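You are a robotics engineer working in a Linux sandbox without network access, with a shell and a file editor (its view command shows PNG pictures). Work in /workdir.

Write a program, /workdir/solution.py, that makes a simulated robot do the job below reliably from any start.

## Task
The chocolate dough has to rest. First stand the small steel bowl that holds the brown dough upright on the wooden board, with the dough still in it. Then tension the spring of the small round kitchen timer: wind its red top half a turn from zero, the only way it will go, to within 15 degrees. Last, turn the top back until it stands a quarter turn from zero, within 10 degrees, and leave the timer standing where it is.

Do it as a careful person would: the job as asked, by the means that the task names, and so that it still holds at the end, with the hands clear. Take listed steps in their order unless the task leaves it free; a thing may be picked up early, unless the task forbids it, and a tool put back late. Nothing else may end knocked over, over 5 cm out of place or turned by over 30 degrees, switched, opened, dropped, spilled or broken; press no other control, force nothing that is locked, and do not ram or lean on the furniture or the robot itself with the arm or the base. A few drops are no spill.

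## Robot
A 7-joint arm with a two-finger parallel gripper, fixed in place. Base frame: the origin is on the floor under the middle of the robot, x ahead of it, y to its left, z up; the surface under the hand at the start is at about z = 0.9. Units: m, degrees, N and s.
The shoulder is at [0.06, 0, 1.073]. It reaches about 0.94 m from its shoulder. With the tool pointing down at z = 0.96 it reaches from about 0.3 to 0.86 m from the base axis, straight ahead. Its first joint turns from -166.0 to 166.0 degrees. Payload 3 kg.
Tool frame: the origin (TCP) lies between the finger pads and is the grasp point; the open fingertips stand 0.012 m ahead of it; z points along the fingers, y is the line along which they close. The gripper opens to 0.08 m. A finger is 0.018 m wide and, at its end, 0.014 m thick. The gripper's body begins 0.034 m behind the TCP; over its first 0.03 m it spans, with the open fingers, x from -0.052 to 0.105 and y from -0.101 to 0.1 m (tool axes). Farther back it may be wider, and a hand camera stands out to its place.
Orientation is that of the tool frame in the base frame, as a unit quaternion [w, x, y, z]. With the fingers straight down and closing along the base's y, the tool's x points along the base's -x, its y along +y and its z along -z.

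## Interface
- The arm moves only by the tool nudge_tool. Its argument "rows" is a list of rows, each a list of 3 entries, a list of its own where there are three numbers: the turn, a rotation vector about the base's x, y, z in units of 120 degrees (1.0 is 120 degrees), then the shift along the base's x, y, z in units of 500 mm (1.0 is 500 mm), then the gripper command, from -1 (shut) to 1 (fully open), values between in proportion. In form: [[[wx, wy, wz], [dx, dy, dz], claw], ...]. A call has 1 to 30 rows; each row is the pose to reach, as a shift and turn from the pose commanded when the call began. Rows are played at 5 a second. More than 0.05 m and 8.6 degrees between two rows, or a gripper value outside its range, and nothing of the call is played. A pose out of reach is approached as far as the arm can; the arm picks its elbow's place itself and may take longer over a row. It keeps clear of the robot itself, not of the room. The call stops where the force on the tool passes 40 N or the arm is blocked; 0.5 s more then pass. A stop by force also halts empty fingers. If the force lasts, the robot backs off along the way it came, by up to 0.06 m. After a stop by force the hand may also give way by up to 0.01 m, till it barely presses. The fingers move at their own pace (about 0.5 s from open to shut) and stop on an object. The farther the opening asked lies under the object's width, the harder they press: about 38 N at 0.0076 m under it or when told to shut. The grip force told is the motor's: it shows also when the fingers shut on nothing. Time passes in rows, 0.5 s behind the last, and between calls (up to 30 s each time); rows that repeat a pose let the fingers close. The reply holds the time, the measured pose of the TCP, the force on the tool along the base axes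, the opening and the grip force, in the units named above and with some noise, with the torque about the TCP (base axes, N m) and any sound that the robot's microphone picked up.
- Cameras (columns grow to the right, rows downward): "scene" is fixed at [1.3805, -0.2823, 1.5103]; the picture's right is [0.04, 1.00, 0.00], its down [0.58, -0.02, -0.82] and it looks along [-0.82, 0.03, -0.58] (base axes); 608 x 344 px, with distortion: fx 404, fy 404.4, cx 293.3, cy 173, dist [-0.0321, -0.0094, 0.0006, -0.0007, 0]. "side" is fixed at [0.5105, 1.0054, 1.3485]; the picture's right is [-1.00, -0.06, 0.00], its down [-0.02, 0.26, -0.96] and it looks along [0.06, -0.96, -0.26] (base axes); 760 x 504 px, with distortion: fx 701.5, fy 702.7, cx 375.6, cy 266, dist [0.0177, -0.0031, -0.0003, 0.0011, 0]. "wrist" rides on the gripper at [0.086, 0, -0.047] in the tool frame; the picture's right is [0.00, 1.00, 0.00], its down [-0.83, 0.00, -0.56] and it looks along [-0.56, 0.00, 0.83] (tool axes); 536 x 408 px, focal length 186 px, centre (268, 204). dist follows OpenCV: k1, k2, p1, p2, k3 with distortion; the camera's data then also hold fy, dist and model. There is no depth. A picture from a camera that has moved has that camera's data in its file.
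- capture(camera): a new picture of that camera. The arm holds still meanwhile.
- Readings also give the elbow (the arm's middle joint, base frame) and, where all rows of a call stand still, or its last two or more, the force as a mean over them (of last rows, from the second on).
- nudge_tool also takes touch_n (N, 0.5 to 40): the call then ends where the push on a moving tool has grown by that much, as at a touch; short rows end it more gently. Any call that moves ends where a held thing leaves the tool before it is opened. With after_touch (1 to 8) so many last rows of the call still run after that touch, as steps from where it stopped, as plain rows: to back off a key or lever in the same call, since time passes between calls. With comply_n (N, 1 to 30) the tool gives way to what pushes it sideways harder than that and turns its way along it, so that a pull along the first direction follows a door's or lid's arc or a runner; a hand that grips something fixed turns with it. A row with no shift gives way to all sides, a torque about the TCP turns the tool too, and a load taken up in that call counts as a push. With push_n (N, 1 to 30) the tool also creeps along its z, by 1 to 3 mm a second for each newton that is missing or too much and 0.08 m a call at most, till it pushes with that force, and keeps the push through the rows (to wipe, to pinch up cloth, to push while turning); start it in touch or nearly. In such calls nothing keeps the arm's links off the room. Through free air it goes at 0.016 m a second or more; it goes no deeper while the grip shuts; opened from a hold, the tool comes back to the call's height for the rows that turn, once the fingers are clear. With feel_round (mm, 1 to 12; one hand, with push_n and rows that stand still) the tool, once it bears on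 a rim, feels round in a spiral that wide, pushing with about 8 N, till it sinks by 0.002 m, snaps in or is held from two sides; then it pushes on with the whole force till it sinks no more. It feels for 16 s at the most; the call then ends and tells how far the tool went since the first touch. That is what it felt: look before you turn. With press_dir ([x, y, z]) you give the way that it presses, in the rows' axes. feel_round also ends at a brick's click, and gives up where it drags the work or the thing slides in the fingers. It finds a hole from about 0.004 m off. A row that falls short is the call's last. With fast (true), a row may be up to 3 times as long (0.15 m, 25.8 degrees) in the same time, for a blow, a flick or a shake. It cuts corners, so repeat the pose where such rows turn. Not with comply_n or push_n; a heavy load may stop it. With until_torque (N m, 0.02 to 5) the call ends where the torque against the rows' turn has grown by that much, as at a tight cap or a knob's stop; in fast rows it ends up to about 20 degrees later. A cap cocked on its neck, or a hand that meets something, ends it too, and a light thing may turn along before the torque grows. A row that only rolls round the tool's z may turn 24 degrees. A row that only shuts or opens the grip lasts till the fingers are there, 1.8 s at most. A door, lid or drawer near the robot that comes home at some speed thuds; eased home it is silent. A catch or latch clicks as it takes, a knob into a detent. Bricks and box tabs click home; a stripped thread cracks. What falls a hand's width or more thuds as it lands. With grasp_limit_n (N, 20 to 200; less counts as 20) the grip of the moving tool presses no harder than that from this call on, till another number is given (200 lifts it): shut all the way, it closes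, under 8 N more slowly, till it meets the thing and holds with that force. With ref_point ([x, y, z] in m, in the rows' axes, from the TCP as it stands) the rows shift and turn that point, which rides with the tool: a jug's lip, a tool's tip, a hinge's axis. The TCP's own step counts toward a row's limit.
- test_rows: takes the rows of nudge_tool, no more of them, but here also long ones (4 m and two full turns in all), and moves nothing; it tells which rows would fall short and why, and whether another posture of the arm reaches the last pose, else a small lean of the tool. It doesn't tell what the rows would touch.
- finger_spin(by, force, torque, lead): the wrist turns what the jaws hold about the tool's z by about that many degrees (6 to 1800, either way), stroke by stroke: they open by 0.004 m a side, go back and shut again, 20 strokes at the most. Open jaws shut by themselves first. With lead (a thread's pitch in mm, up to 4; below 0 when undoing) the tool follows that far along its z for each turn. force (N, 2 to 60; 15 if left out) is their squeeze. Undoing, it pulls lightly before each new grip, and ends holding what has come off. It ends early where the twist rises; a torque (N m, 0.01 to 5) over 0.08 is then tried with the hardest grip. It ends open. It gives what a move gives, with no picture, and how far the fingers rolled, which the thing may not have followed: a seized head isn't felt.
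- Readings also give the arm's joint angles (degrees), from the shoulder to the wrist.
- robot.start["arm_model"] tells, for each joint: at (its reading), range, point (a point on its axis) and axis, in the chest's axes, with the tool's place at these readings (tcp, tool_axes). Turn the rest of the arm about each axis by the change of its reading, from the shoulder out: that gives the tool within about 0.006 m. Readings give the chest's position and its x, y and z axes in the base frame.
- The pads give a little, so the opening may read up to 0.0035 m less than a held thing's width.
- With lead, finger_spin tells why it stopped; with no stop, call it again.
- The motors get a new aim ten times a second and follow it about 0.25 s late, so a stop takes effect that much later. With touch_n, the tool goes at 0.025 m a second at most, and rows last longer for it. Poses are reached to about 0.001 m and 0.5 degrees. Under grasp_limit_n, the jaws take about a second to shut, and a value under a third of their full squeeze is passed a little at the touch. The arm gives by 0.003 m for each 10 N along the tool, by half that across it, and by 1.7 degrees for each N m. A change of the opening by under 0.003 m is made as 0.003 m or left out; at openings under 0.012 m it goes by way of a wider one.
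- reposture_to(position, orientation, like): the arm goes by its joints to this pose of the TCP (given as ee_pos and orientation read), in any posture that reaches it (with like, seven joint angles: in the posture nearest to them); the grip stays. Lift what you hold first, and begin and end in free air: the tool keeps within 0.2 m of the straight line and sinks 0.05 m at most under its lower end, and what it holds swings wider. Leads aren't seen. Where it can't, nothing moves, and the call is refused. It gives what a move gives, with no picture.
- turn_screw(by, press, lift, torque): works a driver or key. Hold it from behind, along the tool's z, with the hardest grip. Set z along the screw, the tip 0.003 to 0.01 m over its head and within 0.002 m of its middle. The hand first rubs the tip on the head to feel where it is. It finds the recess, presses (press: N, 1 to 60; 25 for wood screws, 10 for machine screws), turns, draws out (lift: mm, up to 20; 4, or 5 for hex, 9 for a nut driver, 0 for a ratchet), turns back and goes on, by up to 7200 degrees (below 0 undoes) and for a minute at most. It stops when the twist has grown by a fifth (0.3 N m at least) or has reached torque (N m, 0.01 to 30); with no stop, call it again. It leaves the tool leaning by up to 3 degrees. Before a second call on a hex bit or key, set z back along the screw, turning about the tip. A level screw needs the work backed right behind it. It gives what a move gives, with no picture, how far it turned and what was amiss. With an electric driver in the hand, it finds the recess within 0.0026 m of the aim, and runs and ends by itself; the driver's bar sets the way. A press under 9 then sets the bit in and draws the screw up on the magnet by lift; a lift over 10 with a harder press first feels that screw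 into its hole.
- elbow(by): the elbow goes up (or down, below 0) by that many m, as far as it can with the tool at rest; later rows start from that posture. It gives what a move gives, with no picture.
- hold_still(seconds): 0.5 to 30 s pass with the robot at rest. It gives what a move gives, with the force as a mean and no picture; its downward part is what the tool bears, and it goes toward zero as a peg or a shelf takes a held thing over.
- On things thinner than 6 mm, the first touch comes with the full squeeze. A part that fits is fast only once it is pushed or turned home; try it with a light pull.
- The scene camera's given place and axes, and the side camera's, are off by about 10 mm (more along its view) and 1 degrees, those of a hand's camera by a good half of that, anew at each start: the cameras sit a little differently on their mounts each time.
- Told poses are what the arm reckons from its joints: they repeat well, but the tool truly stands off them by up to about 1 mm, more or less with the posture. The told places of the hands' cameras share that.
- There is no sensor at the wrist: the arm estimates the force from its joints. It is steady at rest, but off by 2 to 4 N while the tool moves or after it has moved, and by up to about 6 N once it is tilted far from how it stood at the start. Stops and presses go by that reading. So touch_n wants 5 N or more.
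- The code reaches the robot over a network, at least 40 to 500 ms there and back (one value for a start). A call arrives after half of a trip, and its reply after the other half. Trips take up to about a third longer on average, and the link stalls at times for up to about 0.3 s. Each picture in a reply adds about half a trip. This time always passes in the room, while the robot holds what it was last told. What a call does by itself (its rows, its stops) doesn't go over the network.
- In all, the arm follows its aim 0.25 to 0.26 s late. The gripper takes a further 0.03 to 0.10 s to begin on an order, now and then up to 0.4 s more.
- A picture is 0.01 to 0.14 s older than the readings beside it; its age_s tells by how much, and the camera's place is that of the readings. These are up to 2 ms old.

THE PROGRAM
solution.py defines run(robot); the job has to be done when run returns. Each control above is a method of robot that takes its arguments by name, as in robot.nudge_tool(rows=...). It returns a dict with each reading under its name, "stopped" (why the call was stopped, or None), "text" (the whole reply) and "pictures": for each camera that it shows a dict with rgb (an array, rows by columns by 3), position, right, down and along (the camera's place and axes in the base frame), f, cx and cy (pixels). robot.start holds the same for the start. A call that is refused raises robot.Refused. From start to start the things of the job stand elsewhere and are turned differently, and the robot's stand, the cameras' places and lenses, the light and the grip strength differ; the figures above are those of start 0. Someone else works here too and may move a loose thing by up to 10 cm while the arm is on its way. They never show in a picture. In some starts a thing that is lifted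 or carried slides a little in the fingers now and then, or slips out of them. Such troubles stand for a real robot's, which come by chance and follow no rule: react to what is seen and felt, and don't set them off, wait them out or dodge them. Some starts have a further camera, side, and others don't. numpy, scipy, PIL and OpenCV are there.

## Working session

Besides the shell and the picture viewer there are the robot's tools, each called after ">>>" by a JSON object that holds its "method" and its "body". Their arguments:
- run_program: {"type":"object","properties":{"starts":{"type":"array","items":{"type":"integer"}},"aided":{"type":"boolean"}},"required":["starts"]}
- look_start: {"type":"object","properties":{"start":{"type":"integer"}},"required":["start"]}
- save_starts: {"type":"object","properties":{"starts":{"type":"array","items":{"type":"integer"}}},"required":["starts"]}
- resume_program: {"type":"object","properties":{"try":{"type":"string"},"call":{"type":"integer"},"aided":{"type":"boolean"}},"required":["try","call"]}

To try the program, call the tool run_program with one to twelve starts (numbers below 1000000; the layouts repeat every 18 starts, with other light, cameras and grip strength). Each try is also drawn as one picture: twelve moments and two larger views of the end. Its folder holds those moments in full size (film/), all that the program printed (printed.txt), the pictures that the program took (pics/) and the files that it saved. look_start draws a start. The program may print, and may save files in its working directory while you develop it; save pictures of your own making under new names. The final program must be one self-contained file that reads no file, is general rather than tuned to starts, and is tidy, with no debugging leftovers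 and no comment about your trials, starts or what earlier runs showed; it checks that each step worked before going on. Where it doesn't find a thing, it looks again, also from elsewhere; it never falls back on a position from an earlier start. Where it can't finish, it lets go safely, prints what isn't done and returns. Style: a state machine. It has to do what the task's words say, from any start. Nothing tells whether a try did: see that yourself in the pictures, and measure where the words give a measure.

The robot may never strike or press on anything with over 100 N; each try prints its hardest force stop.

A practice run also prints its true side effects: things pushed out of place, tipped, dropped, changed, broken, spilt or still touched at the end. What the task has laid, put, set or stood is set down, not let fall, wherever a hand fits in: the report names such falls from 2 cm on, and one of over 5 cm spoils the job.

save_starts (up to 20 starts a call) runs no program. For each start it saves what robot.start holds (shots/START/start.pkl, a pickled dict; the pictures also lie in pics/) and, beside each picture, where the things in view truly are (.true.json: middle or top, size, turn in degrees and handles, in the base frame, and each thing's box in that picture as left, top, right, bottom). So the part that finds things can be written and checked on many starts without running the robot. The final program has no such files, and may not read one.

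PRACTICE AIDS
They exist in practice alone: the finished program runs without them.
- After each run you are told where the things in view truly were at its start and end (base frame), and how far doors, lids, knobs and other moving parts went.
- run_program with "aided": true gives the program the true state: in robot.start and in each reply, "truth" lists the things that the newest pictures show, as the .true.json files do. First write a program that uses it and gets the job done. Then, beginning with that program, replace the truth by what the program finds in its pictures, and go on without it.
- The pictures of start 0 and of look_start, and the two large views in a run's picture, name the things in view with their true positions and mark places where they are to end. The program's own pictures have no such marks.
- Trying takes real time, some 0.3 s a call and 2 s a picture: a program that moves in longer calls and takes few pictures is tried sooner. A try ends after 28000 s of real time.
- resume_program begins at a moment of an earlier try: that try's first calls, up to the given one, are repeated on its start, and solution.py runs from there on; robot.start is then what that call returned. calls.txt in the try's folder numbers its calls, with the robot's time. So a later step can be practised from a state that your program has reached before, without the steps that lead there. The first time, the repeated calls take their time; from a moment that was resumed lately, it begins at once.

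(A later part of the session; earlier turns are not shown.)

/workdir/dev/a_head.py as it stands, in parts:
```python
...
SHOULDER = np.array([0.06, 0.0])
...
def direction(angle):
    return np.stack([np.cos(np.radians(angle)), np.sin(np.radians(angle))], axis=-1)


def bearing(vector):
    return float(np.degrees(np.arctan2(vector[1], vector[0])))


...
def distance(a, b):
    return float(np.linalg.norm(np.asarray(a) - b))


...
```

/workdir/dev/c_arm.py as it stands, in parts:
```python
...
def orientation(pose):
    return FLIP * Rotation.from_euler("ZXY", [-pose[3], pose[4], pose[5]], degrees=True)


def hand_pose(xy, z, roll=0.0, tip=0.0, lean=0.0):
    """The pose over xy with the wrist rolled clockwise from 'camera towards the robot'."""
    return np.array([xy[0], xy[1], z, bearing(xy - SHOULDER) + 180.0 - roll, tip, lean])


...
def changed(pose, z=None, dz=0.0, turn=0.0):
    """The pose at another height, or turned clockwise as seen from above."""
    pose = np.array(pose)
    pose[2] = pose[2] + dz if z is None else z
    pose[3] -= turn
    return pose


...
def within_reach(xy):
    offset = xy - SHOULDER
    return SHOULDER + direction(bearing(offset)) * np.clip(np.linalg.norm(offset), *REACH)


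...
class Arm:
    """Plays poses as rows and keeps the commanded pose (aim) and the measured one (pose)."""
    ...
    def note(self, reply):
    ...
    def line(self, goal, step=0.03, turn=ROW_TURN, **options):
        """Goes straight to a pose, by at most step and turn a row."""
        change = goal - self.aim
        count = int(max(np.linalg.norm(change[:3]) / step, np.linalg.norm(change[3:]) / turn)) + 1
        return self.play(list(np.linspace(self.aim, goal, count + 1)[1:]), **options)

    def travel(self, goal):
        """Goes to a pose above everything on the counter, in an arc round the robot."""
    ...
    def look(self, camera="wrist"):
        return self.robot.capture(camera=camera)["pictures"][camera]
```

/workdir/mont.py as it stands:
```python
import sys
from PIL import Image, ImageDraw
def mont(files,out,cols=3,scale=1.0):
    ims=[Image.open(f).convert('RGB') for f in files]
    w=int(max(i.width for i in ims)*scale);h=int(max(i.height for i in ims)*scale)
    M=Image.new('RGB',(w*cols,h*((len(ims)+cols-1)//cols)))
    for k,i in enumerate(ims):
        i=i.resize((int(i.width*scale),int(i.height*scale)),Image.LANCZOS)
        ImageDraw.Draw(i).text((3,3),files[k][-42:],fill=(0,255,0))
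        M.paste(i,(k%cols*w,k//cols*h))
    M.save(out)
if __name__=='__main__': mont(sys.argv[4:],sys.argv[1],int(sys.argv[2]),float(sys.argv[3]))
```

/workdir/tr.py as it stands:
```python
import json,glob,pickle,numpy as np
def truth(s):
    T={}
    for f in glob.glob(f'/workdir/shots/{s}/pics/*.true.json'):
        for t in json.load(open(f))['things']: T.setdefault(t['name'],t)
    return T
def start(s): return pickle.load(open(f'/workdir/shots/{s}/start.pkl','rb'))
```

>>> {"method": "run_program", "body": {"starts": [46,52], "aided": true}}

```text
start 46: the program ran to its end; ended at 12 s after 9 calls; force stops 0; side effects: none; picture: runs/016_start46/film.png
truly, at the start (base frame, m): small steel bowl middle [0.061, 0.868, 0.959], turned 0.0 degrees; wooden pastry board middle [-0.008, 0.493, 0.908], turned 10.0 degrees; dial middle [0.237, 0.493, 0.948], turned to 0.0 degrees (shut 0.0, open 355.0); teaspoon middle [-0.27, 0.575, 0.907], turned -6.0 degrees; wooden spoon middle [-0.32, 0.64, 0.908], turned 4.0 degrees; kitchen timer middle [0.237, 0.493, 0.917], turned 71.0 degrees
truly, at the end (base frame, m): small steel bowl middle [0.061, 0.868, 0.959], turned 0.0 degrees; wooden pastry board middle [-0.008, 0.493, 0.908], turned 10.0 degrees; dial middle [0.237, 0.493, 0.948], turned to 0.0 degrees (shut 0.0, open 355.0); teaspoon middle [-0.27, 0.575, 0.907], turned -6.0 degrees; wooden spoon middle [-0.32, 0.64, 0.908], turned 4.0 degrees; hob plus key middle [-0.195, 0.764, 0.903], slid to -0.0 (shut 0.0, open 0.002); hob minus key middle [-0.235, 0.764, 0.903], slid to -0.0 (shut 0.0, open 0.002); right ring key middle [-0.295, 0.764, 0.903], slid to -0.0 (shut 0.0, open 0.002); middle ring key middle [-0.335,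 0.764, 0.903], slid to -0.0 (shut 0.0, open 0.002); front left ring key middle [-0.375, 0.764, 0.903], slid to -0.0 (shut 0.0, open 0.002); back left ring key middle [-0.415, 0.764, 0.903], slid to -0.0 (shut 0.0, open 0.002)
truly, parts that move: dial turns from 0 (shut) to 355 (open) degrees: 0 at the start, 0 to 0 on the way, 0 at the end; hob plus key slides from 0 (shut) to 2 (open) mm: -0 at the start, -0 to -0 on the way, -0 at the end; hob minus key slides from 0 (shut) to 2 (open) mm: -0 at the start, -0 to -0 on the way, -0 at the end; right ring key slides from 0 (shut) to 2 (open) mm: -0 at the start, -0 to -0 on the way, -0 at the end; middle ring key slides from 0 (shut) to 2 (open) mm: -0 at the start, -0 to -0 on the way, -0 at the end; front left ring key slides from 0 (shut) to 2 (open) mm: -0 at the start, -0 to -0 on the way, -0 at the end; back left ring key slides from 0 (shut) to 2 (open) mm: -0 at the start, -0 to -0 on the way, -0 at the end
start [-0.11  0.37  1.12] [ 49. -49.  52. 135.  37.  82.  83.] [-0.12 -0.11  1.32] []
roll60 [-0.11  0.37  1.12] [ 50. -47.  51. 135.  35.  80.  29.] [-0.11 -0.11  1.33] []
roll0 [-0.11  0.37  1.12] [ 50. -47.  52. 135.  35.  80. -31.] [-0.11 -0.11  1.33] []
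roll-45 [-0.11  0.37  1.12] [ 50. -47.  52. 135.  36.  81. -76.] [-0.12 -0.11  1.33] []
elbow [-0.11  0.37  1.12] [ 50. -47.  52. 135.  36.  81. -76.] [-0.12 -0.11  1.33] ['out of reach, approached as far as the arm can: row 1']
out [-0.19  0.53  1.2 ] [ -2. -62.  70.  89.  61. 108. -81.] [-0.2   0.09  1.25] [" the arm would meet the robot's body; short by 0.01 m and 0.0 degrees)"]
elbow [-0.19  0.53  1.2 ] [ -2. -62.  70.  89.  61. 108. -81.] [-0.2   0.09  1.25] ['out of reach, approached as far as the arm can: row 1']
REF it found no way there; nothing moved
REF it found no way there; nothing moved
False
over [-0.19  0.53  1.2 ] [ -3. -62.  70.  89.  61. 109. -80.] [-0.2   0.09  1.25] ["the arm would meet the robot's body; short by 0.019 m and 5.0 degrees)"]

start 52: the program ran to its end; ended at 13 s after 9 calls; force stops 0; side effects: none; picture: runs/016_start52/film.png
truly, at the start (base frame, m): small steel bowl middle [0.111, 0.818, 0.959], turned 0.0 degrees; wooden pastry board middle [0.018, 0.42, 0.908], turned 90.0 degrees; dial middle [0.374, 0.408, 0.948], turned to 0.0 degrees (shut 0.0, open 355.0); teaspoon middle [-0.226, 0.525, 0.907], turned -6.0 degrees; wooden spoon middle [-0.27, 0.59, 0.908], turned 4.0 degrees; right ring key middle [-0.245, 0.714, 0.903], slid to -0.0 (shut 0.0, open 0.002); middle ring key middle [-0.285, 0.714, 0.903], slid to -0.0 (shut 0.0, open 0.002); hob minus key middle [-0.185, 0.714, 0.903], slid to -0.0 (shut 0.0, open 0.002); front left ring key middle [-0.325, 0.714, 0.903], slid to -0.0 (shut 0.0, open 0.002); hob plus key middle [-0.145, 0.714, 0.903], slid to -0.0 (shut 0.0, open 0.002); back left ring key middle [-0.365, 0.714, 0.903], slid to -0.0 (shut 0.0, open 0.002); hob power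 key middle [-0.425, 0.714, 0.903], slid to -0.0 (shut 0.0, open 0.002)
truly, at the end (base frame, m): small steel bowl middle [0.111, 0.818, 0.959], turned 0.0 degrees; wooden pastry board middle [0.018, 0.42, 0.908], turned 90.0 degrees; dial middle [0.374, 0.408, 0.948], turned to 0.0 degrees (shut 0.0, open 355.0); teaspoon middle [-0.226, 0.525, 0.907], turned -6.0 degrees; wooden spoon middle [-0.27, 0.59, 0.908], turned 4.0 degrees; hob plus key middle [-0.145, 0.714, 0.903], slid to -0.0 (shut 0.0, open 0.002); hob minus key middle [-0.185, 0.714, 0.903], slid to -0.0 (shut 0.0, open 0.002); right ring key middle [-0.245, 0.714, 0.903], slid to -0.0 (shut 0.0, open 0.002); middle ring key middle [-0.285, 0.714, 0.903], slid to -0.0 (shut 0.0, open 0.002); front left ring key middle [-0.325, 0.714, 0.903], slid to -0.0 (shut 0.0, open 0.002)
truly, parts that move: dial turns from 0 (shut) to 355 (open) degrees: 0 at the start, 0 to 0 on the way, 0 at the end; right ring key slides from 0 (shut) to 2 (open) mm: -0 at the start, -0 to -0 on the way, -0 at the end; middle ring key slides from 0 (shut) to 2 (open) mm: -0 at the start, -0 to -0 on the way, -0 at the end; hob minus key slides from 0 (shut) to 2 (open) mm: -0 at the start, -0 to -0 on the way, -0 at the end; front left ring key slides from 0 (shut) to 2 (open) mm: -0 at the start, -0 to -0 on the way, -0 at the end; hob plus key slides from 0 (shut) to 2 (open) mm: -0 at the start, -0 to -0 on the way, -0 at the end; back left ring key slides from 0 (shut) to 2 (open) mm: -0 at the start, -0 to -0 on the way, -0 at the end; hob power key slides from 0 (shut) to 2 (open) mm: -0 at the start, -0 to -0 on the way, -0 at the end
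start [-0.25  0.5   1.14] [ 11. -53.  80.  98.  52.  93.  89.] [-0.19  0.03  1.28] []
roll60 [-0.25  0.5   1.14] [ 12. -52.  80.  98.  51.  93.  28.] [-0.19  0.03  1.28] []
roll0 [-0.25  0.5   1.14] [ 11. -52.  80.  98.  51.  93. -33.] [-0.19  0.03  1.28] []
roll-45 [-0.25  0.5   1.14] [ 12. -52.  80.  98.  51.  93. -78.] [-0.19  0.03  1.28] []
elbow [-0.25  0.5   1.14] [ 12. -52.  80.  98.  51.  93. -77.] [-0.19  0.03  1.28] ['out of reach, approached as far as the arm can: row 1']
out [-0.26  0.51  1.2 ] [  5. -55.  76.  86.  55. 104. -77.] [-0.19  0.06  1.27] []
elbow [-0.26  0.51  1.2 ] [  5. -55.  76.  86.  55. 104. -77.] [-0.19  0.06  1.27] ['out of reach, approached as far as the arm can: row 1']
REF it found no way there; nothing moved
REF it found no way there; nothing moved
False
over [-0.14  0.49  1.24] [ -5. -70.  56.  94.  65. 120. -71.] [-0.22  0.09  1.22] ["the arm would meet the robot's body; short by 0.005 m and 1.0 degrees)"]
```

View /workdir/runs/016_start46/film.png

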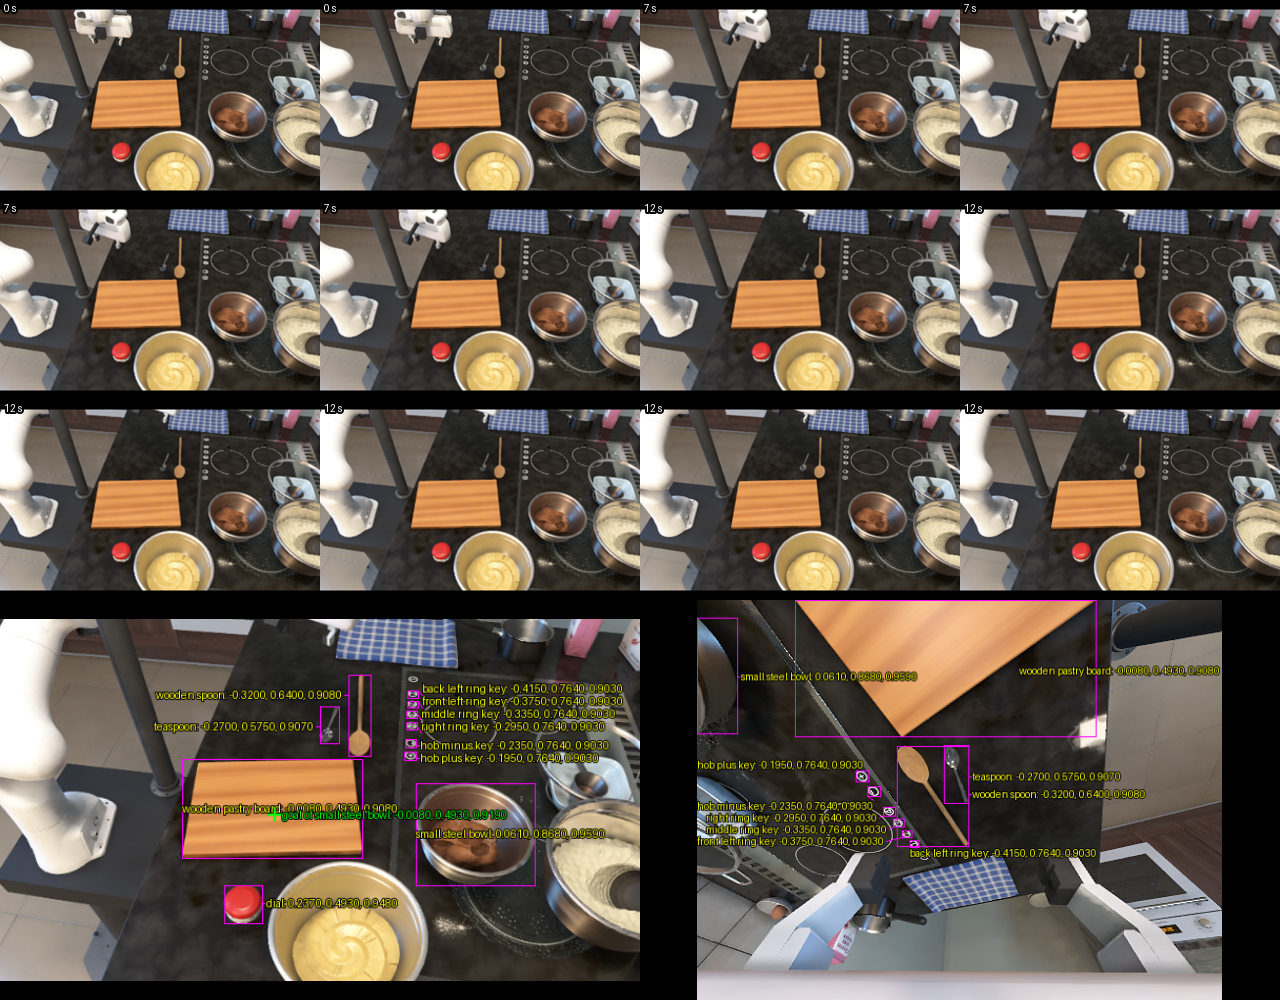

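```bash
cd /workdir && python3 mont.py /tmp/m.png 2 0.9 shots/10/pics/000_side.png shots/17/pics/000_side.png shots/10/pics/000_scene.png shots/17/pics/000_scene.png; ls shots/10/pics; python3 -c "
import tr
for s in (10,17,0):
  S=tr.start(s)
  for c in ('scene','side'): print(s,c,S['pictures'][c]['position'],S['pictures'][c]['along'],S['pictures'][c]['rgb'].shape)
"
```

```text
000_scene.json
000_scene.png
000_scene.true.json
000_side.json
000_side.png
000_side.true.json
000_wrist.json
000_wrist.png
000_wrist.true.json
10 scene [0.526  0.4524 1.7241] [-0.5752  0.1513 -0.8039] (344, 608, 3)
10 side [0.6571 0.1011 1.2678] [-0.7826  0.5592 -0.2737] (504, 760, 3)
17 scene [0.4828 0.7716 1.7563] [-0.4475 -0.2964 -0.8437] (344, 608, 3)
17 side [ 0.5118 -0.0709  1.4041] [-0.5977  0.6789 -0.4263] (504, 760, 3)
0 scene [ 1.3805 -0.2823  1.5103] [-0.8163  0.0331 -0.5767] (344, 608, 3)
0 side [0.5105 1.0054 1.3485] [ 0.0586 -0.9632 -0.2624] (504, 760, 3)
```

View /tmp/m.png

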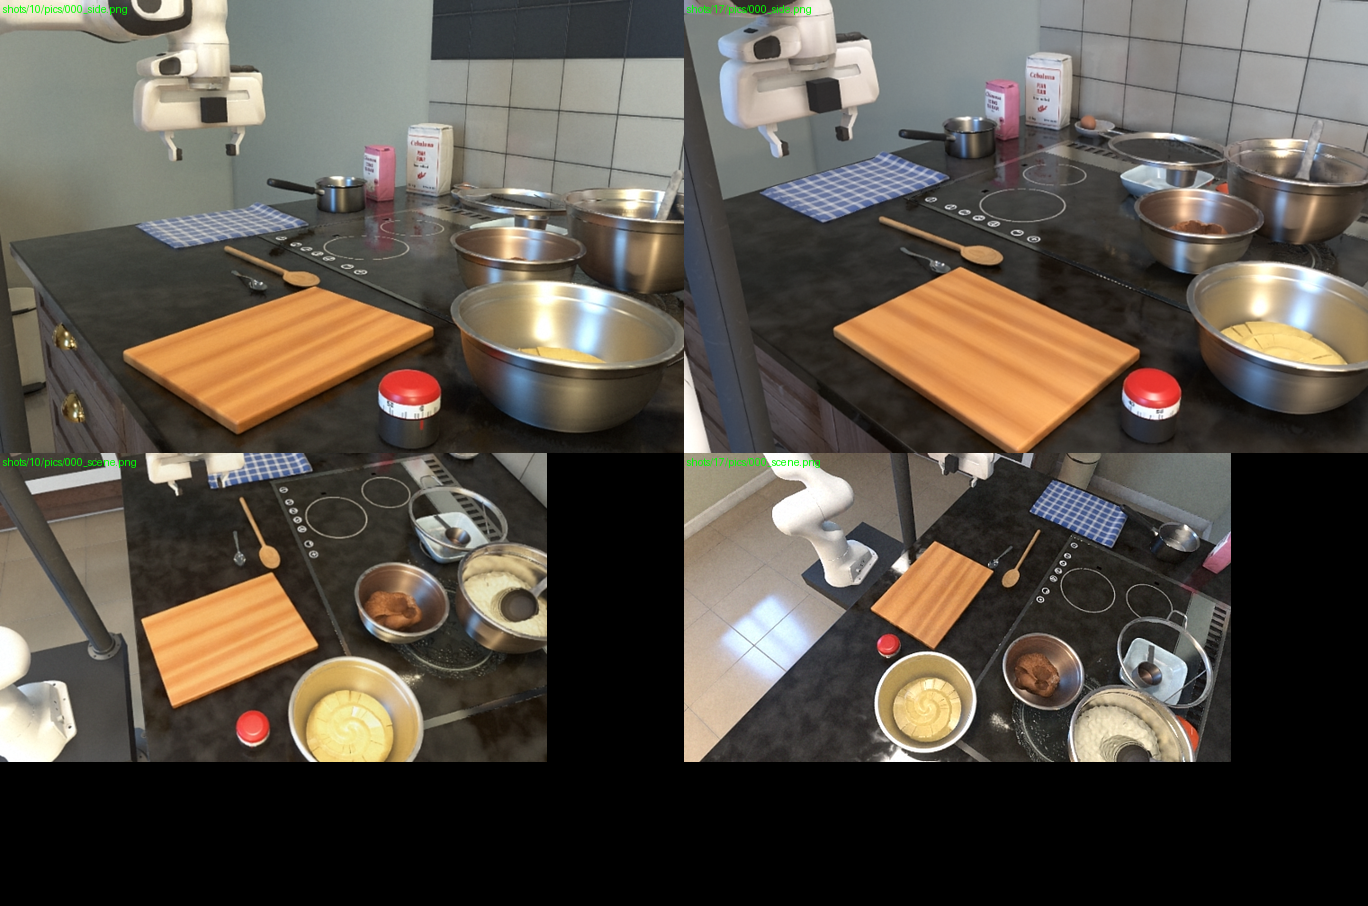

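```bash
cd /workdir && python3 -c "
import tr,geo,numpy as np
P10=tr.start(10)['pictures']['scene'];P17=tr.start(17)['pictures']['scene']; S17=tr.start(17)['pictures']['side']
for P,uv in ((P10,[(114,219),(12,45)]),(P17,[(250,113),(239,0)]),(S17,[((750-684)/.9,440/.9),((690-684)/.9,150/.9)])):
  for z in (.74,.9,1.1,1.3): print(z,geo.hit(P,uv,z).round(3).tolist())
  print()
for s in (1,10,17):
  m=tr.start(s)['arm_model']; print(s,np.round(m['point'],3).tolist())
"

```

```text
0.74 [[-0.155, 0.177, 0.74], [-0.933, -0.137, 0.74]]
0.9 [[-0.044, 0.222, 0.9], [-0.696, -0.041, 0.9]]
1.1 [[0.094, 0.278, 1.1], [-0.399, 0.078, 1.1]]
1.3 [[0.233, 0.334, 1.3], [-0.103, 0.198, 1.3]]

0.74 [[-0.189, 0.132, 0.74], [-0.746, -0.361, 0.74]]
0.9 [[-0.083, 0.232, 0.9], [-0.553, -0.183, 0.9]]
1.1 [[0.049, 0.358, 1.1], [-0.311, 0.04, 1.1]]
1.3 [[0.181, 0.484, 1.3], [-0.069, 0.263, 1.3]]

0.74 [[-0.263, 0.203, 0.74], [-1.778, 0.768, 0.74]]
0.9 [[-0.076, 0.137, 0.9], [-1.226, 0.566, 0.9]]
1.1 [[0.157, 0.055, 1.1], [-0.537, 0.313, 1.1]]
1.3 [[0.39, -0.028, 1.3], [0.153, 0.061, 1.3]]

1 [[0.06, 0.0, 0.0], [0.06, 0.0, 0.0], [-0.008, -0.079, 0.298], [-0.013, 0.001, 0.318], [-0.003, 0.391, 0.268], [-0.003, 0.391, 0.268], [0.003, 0.478, 0.161]]
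10 [[0.06, 0.0, 0.0], [0.06, 0.0, 0.0], [-0.183, -0.052, 0.195], [-0.192, 0.03, 0.206], [-0.252, 0.412, 0.272], [-0.252, 0.412, 0.272], [-0.251, 0.5, 0.165]]
17 [[0.06, 0.0, 0.0], [0.06, 0.0, 0.0], [0.014, -0.158, 0.27], [-0.028, -0.094, 0.3], [-0.188, 0.265, 0.291], [-0.188, 0.265, 0.291], [-0.218, 0.348, 0.184]]
```

```bash
cd /workdir && cat > dev/e9.py <<'EOF'
def run(robot):
    a=Arm(robot); T={t['name']:t for t in robot.start['truth']}
    def sh(tag,r): print(tag,np.round(r['ee_pos'],2),np.round(r['joint angles']),np.round(r['elbow'],2),[l[-70:] for l in r['text'].split('\n') if not l.startswith(('t:','ee_pos','orient','contact_f','moment','opening','finger_f','joint','elbow:','chest'))])
    sh('start',robot.start)
    p=a.aim.copy()
    a.look('scene')
    a.line(hand_pose(p[:2],p[2],-180)); sh('roll',a.reply); a.look()
    a.line(hand_pose(p[:2],p[2],-180,lean=-30)); sh('lean',a.reply); a.look()
    a.line(hand_pose(p[:2],p[2],-180)); sh('roll',a.reply)
    a.line(hand_pose(p[:2],p[2],0))
    for z in (1.2,1.3,1.4,1.5):
        a.line(changed(a.aim,z=z)); sh('up',a.reply)
    r=robot.elbow(by=.1); a.note(r); sh('elbow',r)
    g=hand_pose(within_reach(np.array(T['wooden pastry board']['centre'][:2])),1.3)
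    print(a.travel(changed(g,z=a.aim[2]))); sh('over',a.reply)
    r=robot.elbow(by=.1); a.note(r); sh('elbow',r)
    print(a.travel(g)); sh('over',a.reply)
    r=robot.elbow(by=.1); a.note(r); sh('elbow',r)
    a.look('scene')
EOF
cat dev/a_head.py dev/c_arm.py dev/e9.py > solution.py
```

```text
(no output)
```

>>> {"method": "run_program", "body": {"starts": [46,52], "aided": true}}

```text
start 46: the program ran to its end; ended at 27 s after 19 calls; force stops 0; side effects: none; picture: runs/017_start46/film.png
truly, at the start (base frame, m): small steel bowl middle [0.061, 0.868, 0.959], turned 0.0 degrees; wooden pastry board middle [-0.008, 0.493, 0.908], turned 10.0 degrees; dial middle [0.237, 0.493, 0.948], turned to 0.0 degrees (shut 0.0, open 355.0); teaspoon middle [-0.27, 0.575, 0.907], turned -6.0 degrees; wooden spoon middle [-0.32, 0.64, 0.908], turned 4.0 degrees; kitchen timer middle [0.237, 0.493, 0.917], turned 71.0 degrees
truly, at the end (base frame, m): small steel bowl middle [0.061, 0.868, 0.959], turned 0.0 degrees; wooden pastry board middle [-0.008, 0.493, 0.908], turned 10.0 degrees; dial middle [0.237, 0.493, 0.948], turned to 0.0 degrees (shut 0.0, open 355.0); teaspoon middle [-0.27, 0.575, 0.907], turned -6.0 degrees
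truly, parts that move: dial turns from 0 (shut) to 355 (open) degrees: 0 at the start, 0 to 0 on the way, 0 at the end
start [-0.11  0.37  1.12] [ 49. -49.  52. 135.  37.  82.  83.] [-0.12 -0.11  1.32] []
roll [-0.11  0.37  1.12] [  51.  -47.   51.  136.   35.   80. -207.] [-0.11 -0.11  1.33] [": the arm would meet the robot's body; short by 0.0 m and 4.0 degrees)"]
lean [-0.11  0.37  1.12] [  51.  -47.   51.  136.   35.   80. -207.] [-0.11 -0.11  1.33] [": the arm would meet the robot's body; short by 0.0 m and 6.0 degrees)"]
roll [-0.11  0.37  1.12] [  51.  -47.   51.  136.   35.   80. -207.] [-0.11 -0.11  1.33] ["the arm would meet the robot's body; short by 0.001 m and 4.0 degrees)"]
up [-0.11  0.37  1.2 ] [ 22. -72.  50. 121.  51. 111. -45.] [-0.23 -0.05  1.22] []
up [-0.11  0.37  1.25] [ 20. -67.  47. 113.  48. 115. -44.] [-0.21 -0.03  1.25] ["the arm would meet the robot's body; short by 0.022 m and 0.0 degrees)"]
up [-0.11  0.37  1.25] [ 20. -67.  47. 113.  48. 115. -44.] [-0.21 -0.03  1.25] ["the arm would meet the robot's body; short by 0.029 m and 0.0 degrees)"]
up [-0.11  0.37  1.25] [ 20. -67.  47. 113.  48. 115. -44.] [-0.21 -0.03  1.25] ["the arm would meet the robot's body; short by 0.028 m and 0.0 degrees)"]
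elbow [-0.11  0.37  1.25] [ 20. -67.  47. 113.  48. 115. -44.] [-0.21 -0.03  1.25] ['out of reach, approached as far as the arm can: row 1']
False
over [-0.08  0.42  1.25] [ -6. -81.  43. 106.  62. 131. -53.] [-0.23  0.09  1.18] ["the arm would meet the robot's body; short by 0.007 m and 1.0 degrees)"]
elbow [-0.08  0.42  1.25] [ -6. -81.  43. 106.  62. 131. -53.] [-0.23  0.09  1.18] ['out of reach, approached as far as the arm can: row 1']
False
over [-0.08  0.42  1.25] [ -6. -81.  43. 106.  62. 131. -53.] [-0.23  0.09  1.18] ["the arm would meet the robot's body; short by 0.028 m and 2.0 degrees)"]
elbow [-0.08  0.42  1.25] [ -6. -81.  43. 106.  62. 131. -53.] [-0.23  0.09  1.18] ['out of reach, approached as far as the arm can: row 1']

start 52: the program ran to its end; ended at 30 s after 19 calls; force stops 0; side effects: none; picture: runs/017_start52/film.png
truly, at the start (base frame, m): small steel bowl middle [0.111, 0.818, 0.959], turned 0.0 degrees; wooden pastry board middle [0.018, 0.42, 0.908], turned 90.0 degrees; dial middle [0.374, 0.408, 0.948], turned to 0.0 degrees (shut 0.0, open 355.0); teaspoon middle [-0.226, 0.525, 0.907], turned -6.0 degrees; wooden spoon middle [-0.27, 0.59, 0.908], turned 4.0 degrees; right ring key middle [-0.245, 0.714, 0.903], slid to -0.0 (shut 0.0, open 0.002); middle ring key middle [-0.285, 0.714, 0.903], slid to -0.0 (shut 0.0, open 0.002); hob minus key middle [-0.185, 0.714, 0.903], slid to -0.0 (shut 0.0, open 0.002); front left ring key middle [-0.325, 0.714, 0.903], slid to -0.0 (shut 0.0, open 0.002); hob plus key middle [-0.145, 0.714, 0.903], slid to -0.0 (shut 0.0, open 0.002); back left ring key middle [-0.365, 0.714, 0.903], slid to -0.0 (shut 0.0, open 0.002); hob power key middle [-0.425,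 0.714, 0.903], slid to -0.0 (shut 0.0, open 0.002)
truly, at the end (base frame, m): small steel bowl middle [0.111, 0.818, 0.959], turned 0.0 degrees; wooden pastry board middle [0.018, 0.42, 0.908], turned 90.0 degrees; dial middle [0.374, 0.408, 0.948], turned to 0.0 degrees (shut 0.0, open 355.0); teaspoon middle [-0.226, 0.525, 0.907], turned -6.0 degrees; wooden spoon middle [-0.27, 0.59, 0.908], turned 4.0 degrees; hob minus key middle [-0.185, 0.714, 0.903], slid to -0.0 (shut 0.0, open 0.002); hob plus key middle [-0.145, 0.714, 0.903], slid to -0.0 (shut 0.0, open 0.002); right ring key middle [-0.245, 0.714, 0.903], slid to -0.0 (shut 0.0, open 0.002); middle ring key middle [-0.285, 0.714, 0.903], slid to -0.0 (shut 0.0, open 0.002); front left ring key middle [-0.325, 0.714, 0.903], slid to -0.0 (shut 0.0, open 0.002)
truly, parts that move: dial turns from 0 (shut) to 355 (open) degrees: 0 at the start, 0 to 0 on the way, 0 at the end; right ring key slides from 0 (shut) to 2 (open) mm: -0 at the start, -0 to -0 on the way, -0 at the end; middle ring key slides from 0 (shut) to 2 (open) mm: -0 at the start, -0 to -0 on the way, -0 at the end; hob minus key slides from 0 (shut) to 2 (open) mm: -0 at the start, -0 to -0 on the way, -0 at the end; front left ring key slides from 0 (shut) to 2 (open) mm: -0 at the start, -0 to -0 on the way, -0 at the end; hob plus key slides from 0 (shut) to 2 (open) mm: -0 at the start, -0 to -0 on the way, -0 at the end; back left ring key slides from 0 (shut) to 2 (open) mm: -0 at the start, -0 to -0 on the way, -0 at the end; hob power key slides from 0 (shut) to 2 (open) mm: -0 at the start, -0 to -0 on the way, -0 at the end
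start [-0.25  0.5   1.14] [ 11. -53.  80.  98.  52.  93.  89.] [-0.19  0.03  1.28] []
roll [-0.25  0.5   1.14] [  12.  -52.   80.   98.   51.   93. -209.] [-0.19  0.03  1.28] [": the arm would meet the robot's body; short by 0.0 m and 4.0 degrees)"]
lean [-0.25  0.5   1.14] [   3.  -52.   85.   87.   47.  104. -207.] [-0.19  0.07  1.27] [": the arm would meet the robot's body; short by 0.0 m and 8.0 degrees)"]
roll [-0.25  0.5   1.14] [   6.  -52.   83.   91.   48.  100. -209.] [-0.19  0.06  1.28] [": the arm would meet the robot's body; short by 0.0 m and 7.0 degrees)"]
up [-0.25  0.5   1.2 ] [  1. -68.  65.  88.  67. 114. -38.] [-0.22  0.07  1.22] []
up [-0.25  0.5   1.26] [ -3. -63.  64.  78.  66. 118. -35.] [-0.2   0.09  1.25] ["the arm would meet the robot's body; short by 0.017 m and 0.0 degrees)"]
up [-0.25  0.5   1.26] [ -3. -62.  64.  78.  66. 119. -35.] [-0.2   0.09  1.25] ["the arm would meet the robot's body; short by 0.027 m and 0.0 degrees)"]
up [-0.25  0.5   1.26] [ -3. -62.  64.  78.  66. 119. -35.] [-0.2   0.09  1.25] ["the arm would meet the robot's body; short by 0.027 m and 0.0 degrees)"]
elbow [-0.25  0.5   1.26] [ -1. -58.  68.  78.  61. 115. -33.] [-0.19  0.08  1.27] ['out of reach, approached as far as the arm can: row 1']
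False
over [-0.17  0.49  1.26] [ -4. -66.  58.  87.  64. 120. -40.] [-0.21  0.09  1.24] ["the arm would meet the robot's body; short by 0.037 m and 3.0 degrees)"]
elbow [-0.17  0.5   1.26] [ -4. -66.  58.  87.  64. 120. -40.] [-0.21  0.09  1.24] ['out of reach, approached as far as the arm can: row 1']
False
over [-0.17  0.49  1.26] [ -4. -66.  58.  87.  64. 120. -40.] [-0.21  0.09  1.24] ["the arm would meet the robot's body; short by 0.036 m and 3.0 degrees)"]
elbow [-0.17  0.49  1.26] [ -4. -66.  58.  87.  64. 120. -40.] [-0.21  0.09  1.24] ['out of reach, approached as far as the arm can: row 1']
```

```bash
cd /workdir && ls runs/017_start46/pics runs/017_start52/pics; python3 mont.py /tmp/m.png 3 0.8 $(ls runs/017_start46/pics/*.png runs/017_start52/pics/*.png | grep -v 000_)
```

```text
runs/017_start46/pics:
000_scene.json
000_scene.png
000_side.json
000_side.png
000_wrist.json
000_wrist.png
001_scene.json
001_scene.png
005_wrist.json
005_wrist.png
008_wrist.json
008_wrist.png
024_scene.json
024_scene.png

runs/017_start52/pics:
000_scene.json
000_scene.png
000_side.json
000_side.png
000_wrist.json
000_wrist.png
001_scene.json
001_scene.png
005_wrist.json
005_wrist.png
008_wrist.json
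008_wrist.png
024_scene.json
024_scene.png
```

View /tmp/m.png

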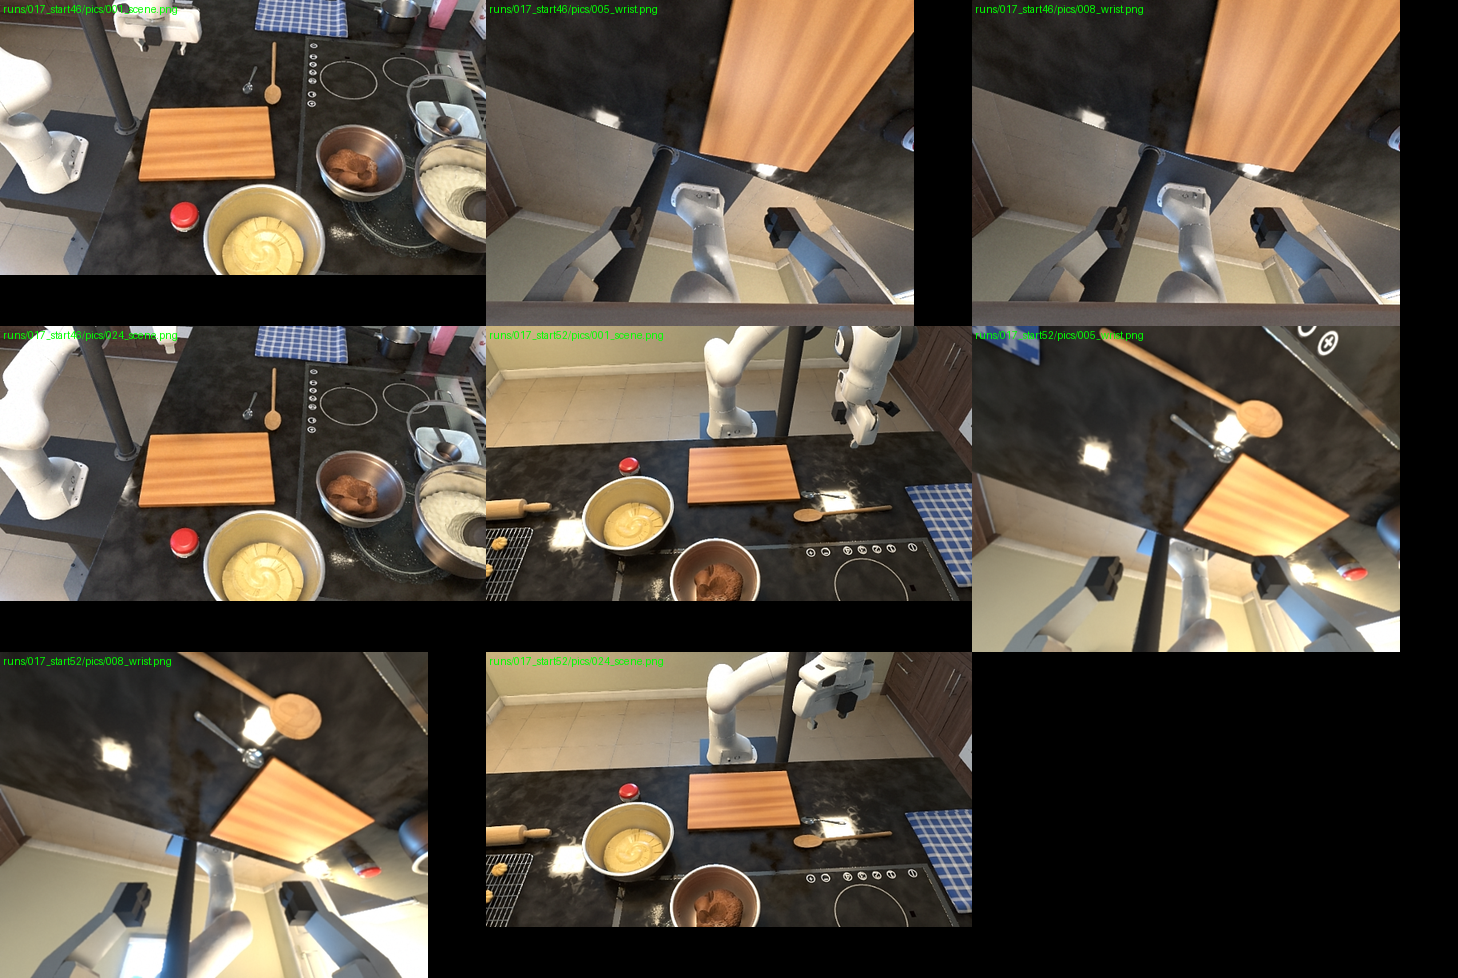

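```bash
cd /workdir && cat runs/017_start46/pics/005_wrist.json | head -c 600; echo; python3 -c "
import json,geo,numpy as np
def P(f):
    d=json.load(open(f)); return {k:(np.array(v) if isinstance(v,list) else v) for k,v in d.items()}
for f,uv in (('runs/017_start46/pics/005_wrist.json',[(224,190)]),('runs/017_start46/pics/001_scene.json',[(157,157),(108,0)]),('runs/017_start52/pics/001_scene.json',[((786-486)/.8,(430-326)/.8),((795-486)/.8,0)]),('runs/017_start52/pics/005_wrist.json',[((1162-972)/.8,(540-326)/.8)])):
    p=P(f)
    print(f)
    for z in (.74,.9,1.1,1.3): print(z,geo.hit(p,uv,z).round(3).tolist())
"

```

```text
{"position": [-0.1456, 0.4504, 1.1706], "right": [0.9299, 0.3677, -0.002], "down": [0.3061, -0.7711, 0.5585], "along": [0.2037, -0.52, -0.8296], "f": 185.6, "cx": 268.0, "cy": 204.0, "age_s": 0.038}
runs/017_start46/pics/005_wrist.json
0.74 [[-0.165, 0.179, 0.74]]
0.9 [[-0.158, 0.28, 0.9]]
1.1 [[-0.149, 0.406, 1.1]]
1.3 [[-0.14, 0.532, 1.3]]
runs/017_start46/pics/001_scene.json
0.74 [[-0.2, 0.147, 0.74], [-0.966, -0.343, 0.74]]
0.9 [[-0.067, 0.233, 0.9], [-0.706, -0.175, 0.9]]
1.1 [[0.098, 0.341, 1.1], [-0.38, 0.035, 1.1]]
1.3 [[0.264, 0.449, 1.3], [-0.054, 0.246, 1.3]]
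runs/017_start52/pics/001_scene.json
0.74 [[-0.247, 0.042, 0.74], [-0.499, -1.005, 0.74]]
0.9 [[-0.191, 0.227, 0.9], [-0.401, -0.648, 0.9]]
1.1 [[-0.121, 0.457, 1.1], [-0.279, -0.202, 1.1]]
1.3 [[-0.051, 0.687, 1.3], [-0.157, 0.245, 1.3]]
runs/017_start52/pics/005_wrist.json
0.74 [[-0.111, -0.013, 0.74]]
0.9 [[-0.175, 0.196, 0.9]]
1.1 [[-0.254, 0.457, 1.1]]
1.3 [[-0.333, 0.718, 1.3]]
```

```bash
cd /workdir && cat > dev/e9.py <<'EOF'
def run(robot):
    a=Arm(robot); T={t['name']:t for t in robot.start['truth']}
    def sh(tag,r): print(tag,np.round(r['ee_pos'],2),np.round(r['joint angles']),np.round(r['elbow'],2),[l[-70:] for l in r['text'].split('\n') if not l.startswith(('t:','ee_pos','orient','contact_f','moment','opening','finger_f','joint','elbow:','chest'))])
    sh('start',robot.start)
    def test(poses):
        undo = orientation(a.aim).inv()
        rows = [[((orientation(pose) * undo).as_rotvec(degrees=True) / 120).tolist(), ((pose[:3] - a.aim[:3]) / 0.5).tolist(), 1.0] for pose in poses]
        r=robot.test_rows(rows=rows); print({k:v for k,v in r.items() if k not in ('pictures','truth')})
    p=a.aim.copy(); h=bearing(p[:2]-SHOULDER)
    a.line(hand_pose(p[:2],p[2],-45))
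    g=hand_pose(within_reach(np.array(T['wooden pastry board']['centre'][:2])),1.3,-45)
    test([g])
    test([a.aim])
    r=max(.48,distance(p[:2],SHOULDER))
    for tag,q in (('out',hand_pose(SHOULDER+direction(h+8)*r,p[2],-45)),('150',hand_pose(SHOULDER+direction(150)*.48,1.2,-45)),('179',hand_pose(SHOULDER+direction(179.9)*.42,1.35,-45))):
        print(a.travel(q)); sh(tag,a.reply)
    for tag,q in (('back',[-.15,-.12,1.45]),('side',[.1,-.15,1.45]),('front',[.42,0,1.35])):
        q=np.r_[q,a.aim[3:]]
        print(a.line(q,step=.04)); sh(tag,a.reply)
    a.look('scene')
    print(a.aim)
    print(a.travel(g)); sh('over',a.reply)
    r=robot.elbow(by=.1); a.note(r); sh('elbow',r)
EOF
cat dev/a_head.py dev/c_arm.py dev/e9.py > solution.py
```

```text
(no output)
```

>>> {"method": "run_program", "body": {"starts": [46,52], "aided": true}}

```text
start 46: the program ran to its end; ended at 26 s after 12 calls; force stops 0; side effects: none; picture: runs/018_start46/film.png
truly, at the start (base frame, m): small steel bowl middle [0.061, 0.868, 0.959], turned 0.0 degrees; wooden pastry board middle [-0.008, 0.493, 0.908], turned 10.0 degrees; dial middle [0.237, 0.493, 0.948], turned to 0.0 degrees (shut 0.0, open 355.0); teaspoon middle [-0.27, 0.575, 0.907], turned -6.0 degrees; wooden spoon middle [-0.32, 0.64, 0.908], turned 4.0 degrees; kitchen timer middle [0.237, 0.493, 0.917], turned 71.0 degrees
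truly, at the end (base frame, m): small steel bowl middle [0.061, 0.868, 0.959], turned 0.0 degrees; wooden pastry board middle [-0.008, 0.493, 0.908], turned 10.0 degrees; dial middle [0.237, 0.493, 0.948], turned to 0.0 degrees (shut 0.0, open 355.0)
truly, parts that move: dial turns from 0 (shut) to 355 (open) degrees: 0 at the start, 0 to 0 on the way, 0 at the end; hob plus key slides from 0 (shut) to 2 (open) mm: -0 at the start, -0 to -0 on the way, -0 at the end; hob minus key slides from 0 (shut) to 2 (open) mm: -0 at the start, -0 to -0 on the way, -0 at the end; right ring key slides from 0 (shut) to 2 (open) mm: -0 at the start, -0 to -0 on the way, -0 at the end; middle ring key slides from 0 (shut) to 2 (open) mm: -0 at the start, -0 to -0 on the way, -0 at the end
start [-0.11  0.37  1.12] [ 49. -49.  52. 135.  37.  82.  83.] [-0.12 -0.11  1.32] []
{'stopped': None, 'text': "would fall short: row 1 (row 1: the arm would meet the robot's body; short by 0.155 m and 11.0 degrees; another posture of the arm reaches the last pose)", 'would fall short': "row 1 (row 1: the arm would meet the robot's body; short by 0.155 m and 11.0 degrees; another posture of the arm reaches the last pose)"}
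{'stopped': None, 'text': 'every row is in reach', 'every row is in reach': ''}
True
out [-0.2   0.4   1.12] [ 43. -43.  65. 123.  38.  80. -75.] [-0.13 -0.07  1.33] []
True
150 [-0.36  0.24  1.2 ] [ 63. -47.  61. 112.  40.  94. -78.] [-0.1  -0.15  1.32] []
True
179 [-0.36  0.    1.35] [ 87. -49.  47.  94.  39. 117. -82.] [-0.01 -0.2   1.32] []
True
back [-0.15 -0.12  1.45] [105. -58.  23.  87.  33. 144. -79.] [ 0.09 -0.23  1.31] []
True
side [ 0.1  -0.15  1.45] [125. -68.   4.  85.  13. 162. -85.] [ 0.21 -0.22  1.27] []
True
front [0.42 0.   1.35] [ 154.  -86.  -10.   91.  -63.  169. -135.] [ 0.34 -0.12  1.17] []
[  0.42   0.     1.35 404.9    0.     0.  ]
True
over [-0.01  0.49  1.3 ] [140. -11. -36.  95.  -7.  95. -40.] [0.09 0.04 1.4 ] []
elbow [-0.01  0.49  1.3 ] [140. -11. -36.  95.  -7.  95. -40.] [0.09 0.04 1.4 ] ['out of reach, approached as far as the arm can: row 1']

start 52: the program ran to its end; ended at 26 s after 13 calls; force stops 0; side effects: none; picture: runs/018_start52/film.png
truly, at the start (base frame, m): small steel bowl middle [0.111, 0.818, 0.959], turned 0.0 degrees; wooden pastry board middle [0.018, 0.42, 0.908], turned 90.0 degrees; dial middle [0.374, 0.408, 0.948], turned to 0.0 degrees (shut 0.0, open 355.0); teaspoon middle [-0.226, 0.525, 0.907], turned -6.0 degrees; wooden spoon middle [-0.27, 0.59, 0.908], turned 4.0 degrees; right ring key middle [-0.245, 0.714, 0.903], slid to -0.0 (shut 0.0, open 0.002); middle ring key middle [-0.285, 0.714, 0.903], slid to -0.0 (shut 0.0, open 0.002); hob minus key middle [-0.185, 0.714, 0.903], slid to -0.0 (shut 0.0, open 0.002); front left ring key middle [-0.325, 0.714, 0.903], slid to -0.0 (shut 0.0, open 0.002); hob plus key middle [-0.145, 0.714, 0.903], slid to -0.0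 (shut 0.0, open 0.002); back left ring key middle [-0.365, 0.714, 0.903], slid to -0.0 (shut 0.0, open 0.002); hob power key middle [-0.425, 0.714, 0.903], slid to -0.0 (shut 0.0, open 0.002)
truly, at the end (base frame, m): small steel bowl middle [0.111, 0.818, 0.959], turned 0.0 degrees; wooden pastry board middle [0.018, 0.42, 0.908], turned 90.0 degrees; dial middle [0.374, 0.408, 0.948], turned to 0.0 degrees (shut 0.0, open 355.0)
truly, parts that move: dial turns from 0 (shut) to 355 (open) degrees: 0 at the start, 0 to 0 on the way, 0 at the end; right ring key slides from 0 (shut) to 2 (open) mm: -0 at the start, -0 to -0 on the way, -0 at the end; middle ring key slides from 0 (shut) to 2 (open) mm: -0 at the start, -0 to -0 on the way, -0 at the end; hob minus key slides from 0 (shut) to 2 (open) mm: -0 at the start, -0 to -0 on the way, -0 at the end; front left ring key slides from 0 (shut) to 2 (open) mm: -0 at the start, -0 to -0 on the way, -0 at the end; hob plus key slides from 0 (shut) to 2 (open) mm: -0 at the start, -0 to -0 on the way, -0 at the end; back left ring key slides from 0 (shut) to 2 (open) mm: -0 at the start, -0 to -0 on the way, -0 at the end; hob power key slides from 0 (shut) to 2 (open) mm: -0 at the start, -0 to -0 on the way, -0 at the end
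start [-0.25  0.5   1.14] [ 11. -53.  80.  98.  52.  93.  89.] [-0.19  0.03  1.28] []
{'stopped': None, 'text': "would fall short: row 1 (row 1: the arm would meet the robot's body; short by 0.135 m and 10.0 degrees; another posture of the arm reaches the last pose)", 'would fall short': "row 1 (row 1: the arm would meet the robot's body; short by 0.135 m and 10.0 degrees; another posture of the arm reaches the last pose)"}
{'stopped': None, 'text': 'every row is in reach', 'every row is in reach': ''}
True
out [-0.32  0.45  1.14] [ 19. -53.  80.  98.  52.  93. -78.] [-0.2  -0.    1.28] []
True
150 [-0.36  0.24  1.2 ] [ 56. -58.  60. 112.  48. 102. -84.] [-0.14 -0.16  1.28] []
True
179 [-0.36  0.    1.35] [ 78. -56.  46.  93.  45. 123. -88.] [-0.04 -0.21  1.3 ] []
True
back [-0.15 -0.12  1.45] [ 97. -60.  21.  86.  36. 148. -86.] [ 0.06 -0.24  1.3 ] []
True
side [ 0.1  -0.15  1.45] [120. -68.   3.  85.  10. 164. -94.] [ 0.19 -0.23  1.27] []
True
front [0.42 0.   1.35] [ 147.  -85.  -15.   93.  -62.  164. -141.] [ 0.33 -0.15  1.18] []
[  0.42   0.     1.35 404.9    0.     0.  ]
True
over [0.02 0.42 1.3 ] [140. -28. -32. 108. -14.  96. -31.] [ 0.15 -0.02  1.39] []
elbow [0.02 0.42 1.3 ] [130. -25. -25. 108. -10.  95. -35.] [ 0.13 -0.03  1.39] ['out of reach, approached as far as the arm can: row 1']
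```

```bash
cd /workdir && cat > dev/e9.py <<'EOF'
def run(robot):
    a=Arm(robot); T={t['name']:t for t in robot.start['truth']}
    def sh(tag,r): print(tag,np.round(r['ee_pos'],2),np.round(r['joint angles']),np.round(r['elbow'],2),[l[-70:] for l in r['text'].split('\n') if not l.startswith(('t:','ee_pos','orient','contact_f','moment','opening','finger_f','joint','elbow:','chest'))])
    sh('start',robot.start)
    def test(poses):
        undo = orientation(a.aim).inv()
        rows = [[((orientation(pose) * undo).as_rotvec(degrees=True) / 120).tolist(), ((pose[:3] - a.aim[:3]) / 0.5).tolist(), 1.0] for pose in poses]
        r=robot.test_rows(rows=rows); print(r['text']); return 'body' in r['text']
    p=a.aim.copy(); h=bearing(p[:2]-SHOULDER)
    a.line(hand_pose(p[:2],p[2],0))
    g=hand_pose(within_reach(np.array(T['wooden pastry board']['centre'][:2])),1.3,0)
    if test([hand_pose(SHOULDER+direction(70)*.5,1.25)]):
        r=max(.48,distance(p[:2],SHOULDER))
        for tag,q in (('out',hand_pose(SHOULDER+direction(h+8)*r,p[2],0)),('150',hand_pose(SHOULDER+direction(150)*.48,1.2,0)),('179',hand_pose(SHOULDER+direction(175)*.42,1.4,0))):
            print(a.travel(q)); sh(tag,a.reply)
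        for tag,q in (('back',[-.15,-.01,1.5,315]),('side',[.05,.1,1.5,285]),('front',[.2,.38,1.35,250])):
            q=np.r_[q,0,0]
            print(a.line(q,step=.04)); sh(tag,a.reply)
    print(a.travel(g)); sh('over',a.reply)
EOF
cat dev/a_head.py dev/c_arm.py dev/e9.py > solution.py
```

```text
(no output)
```

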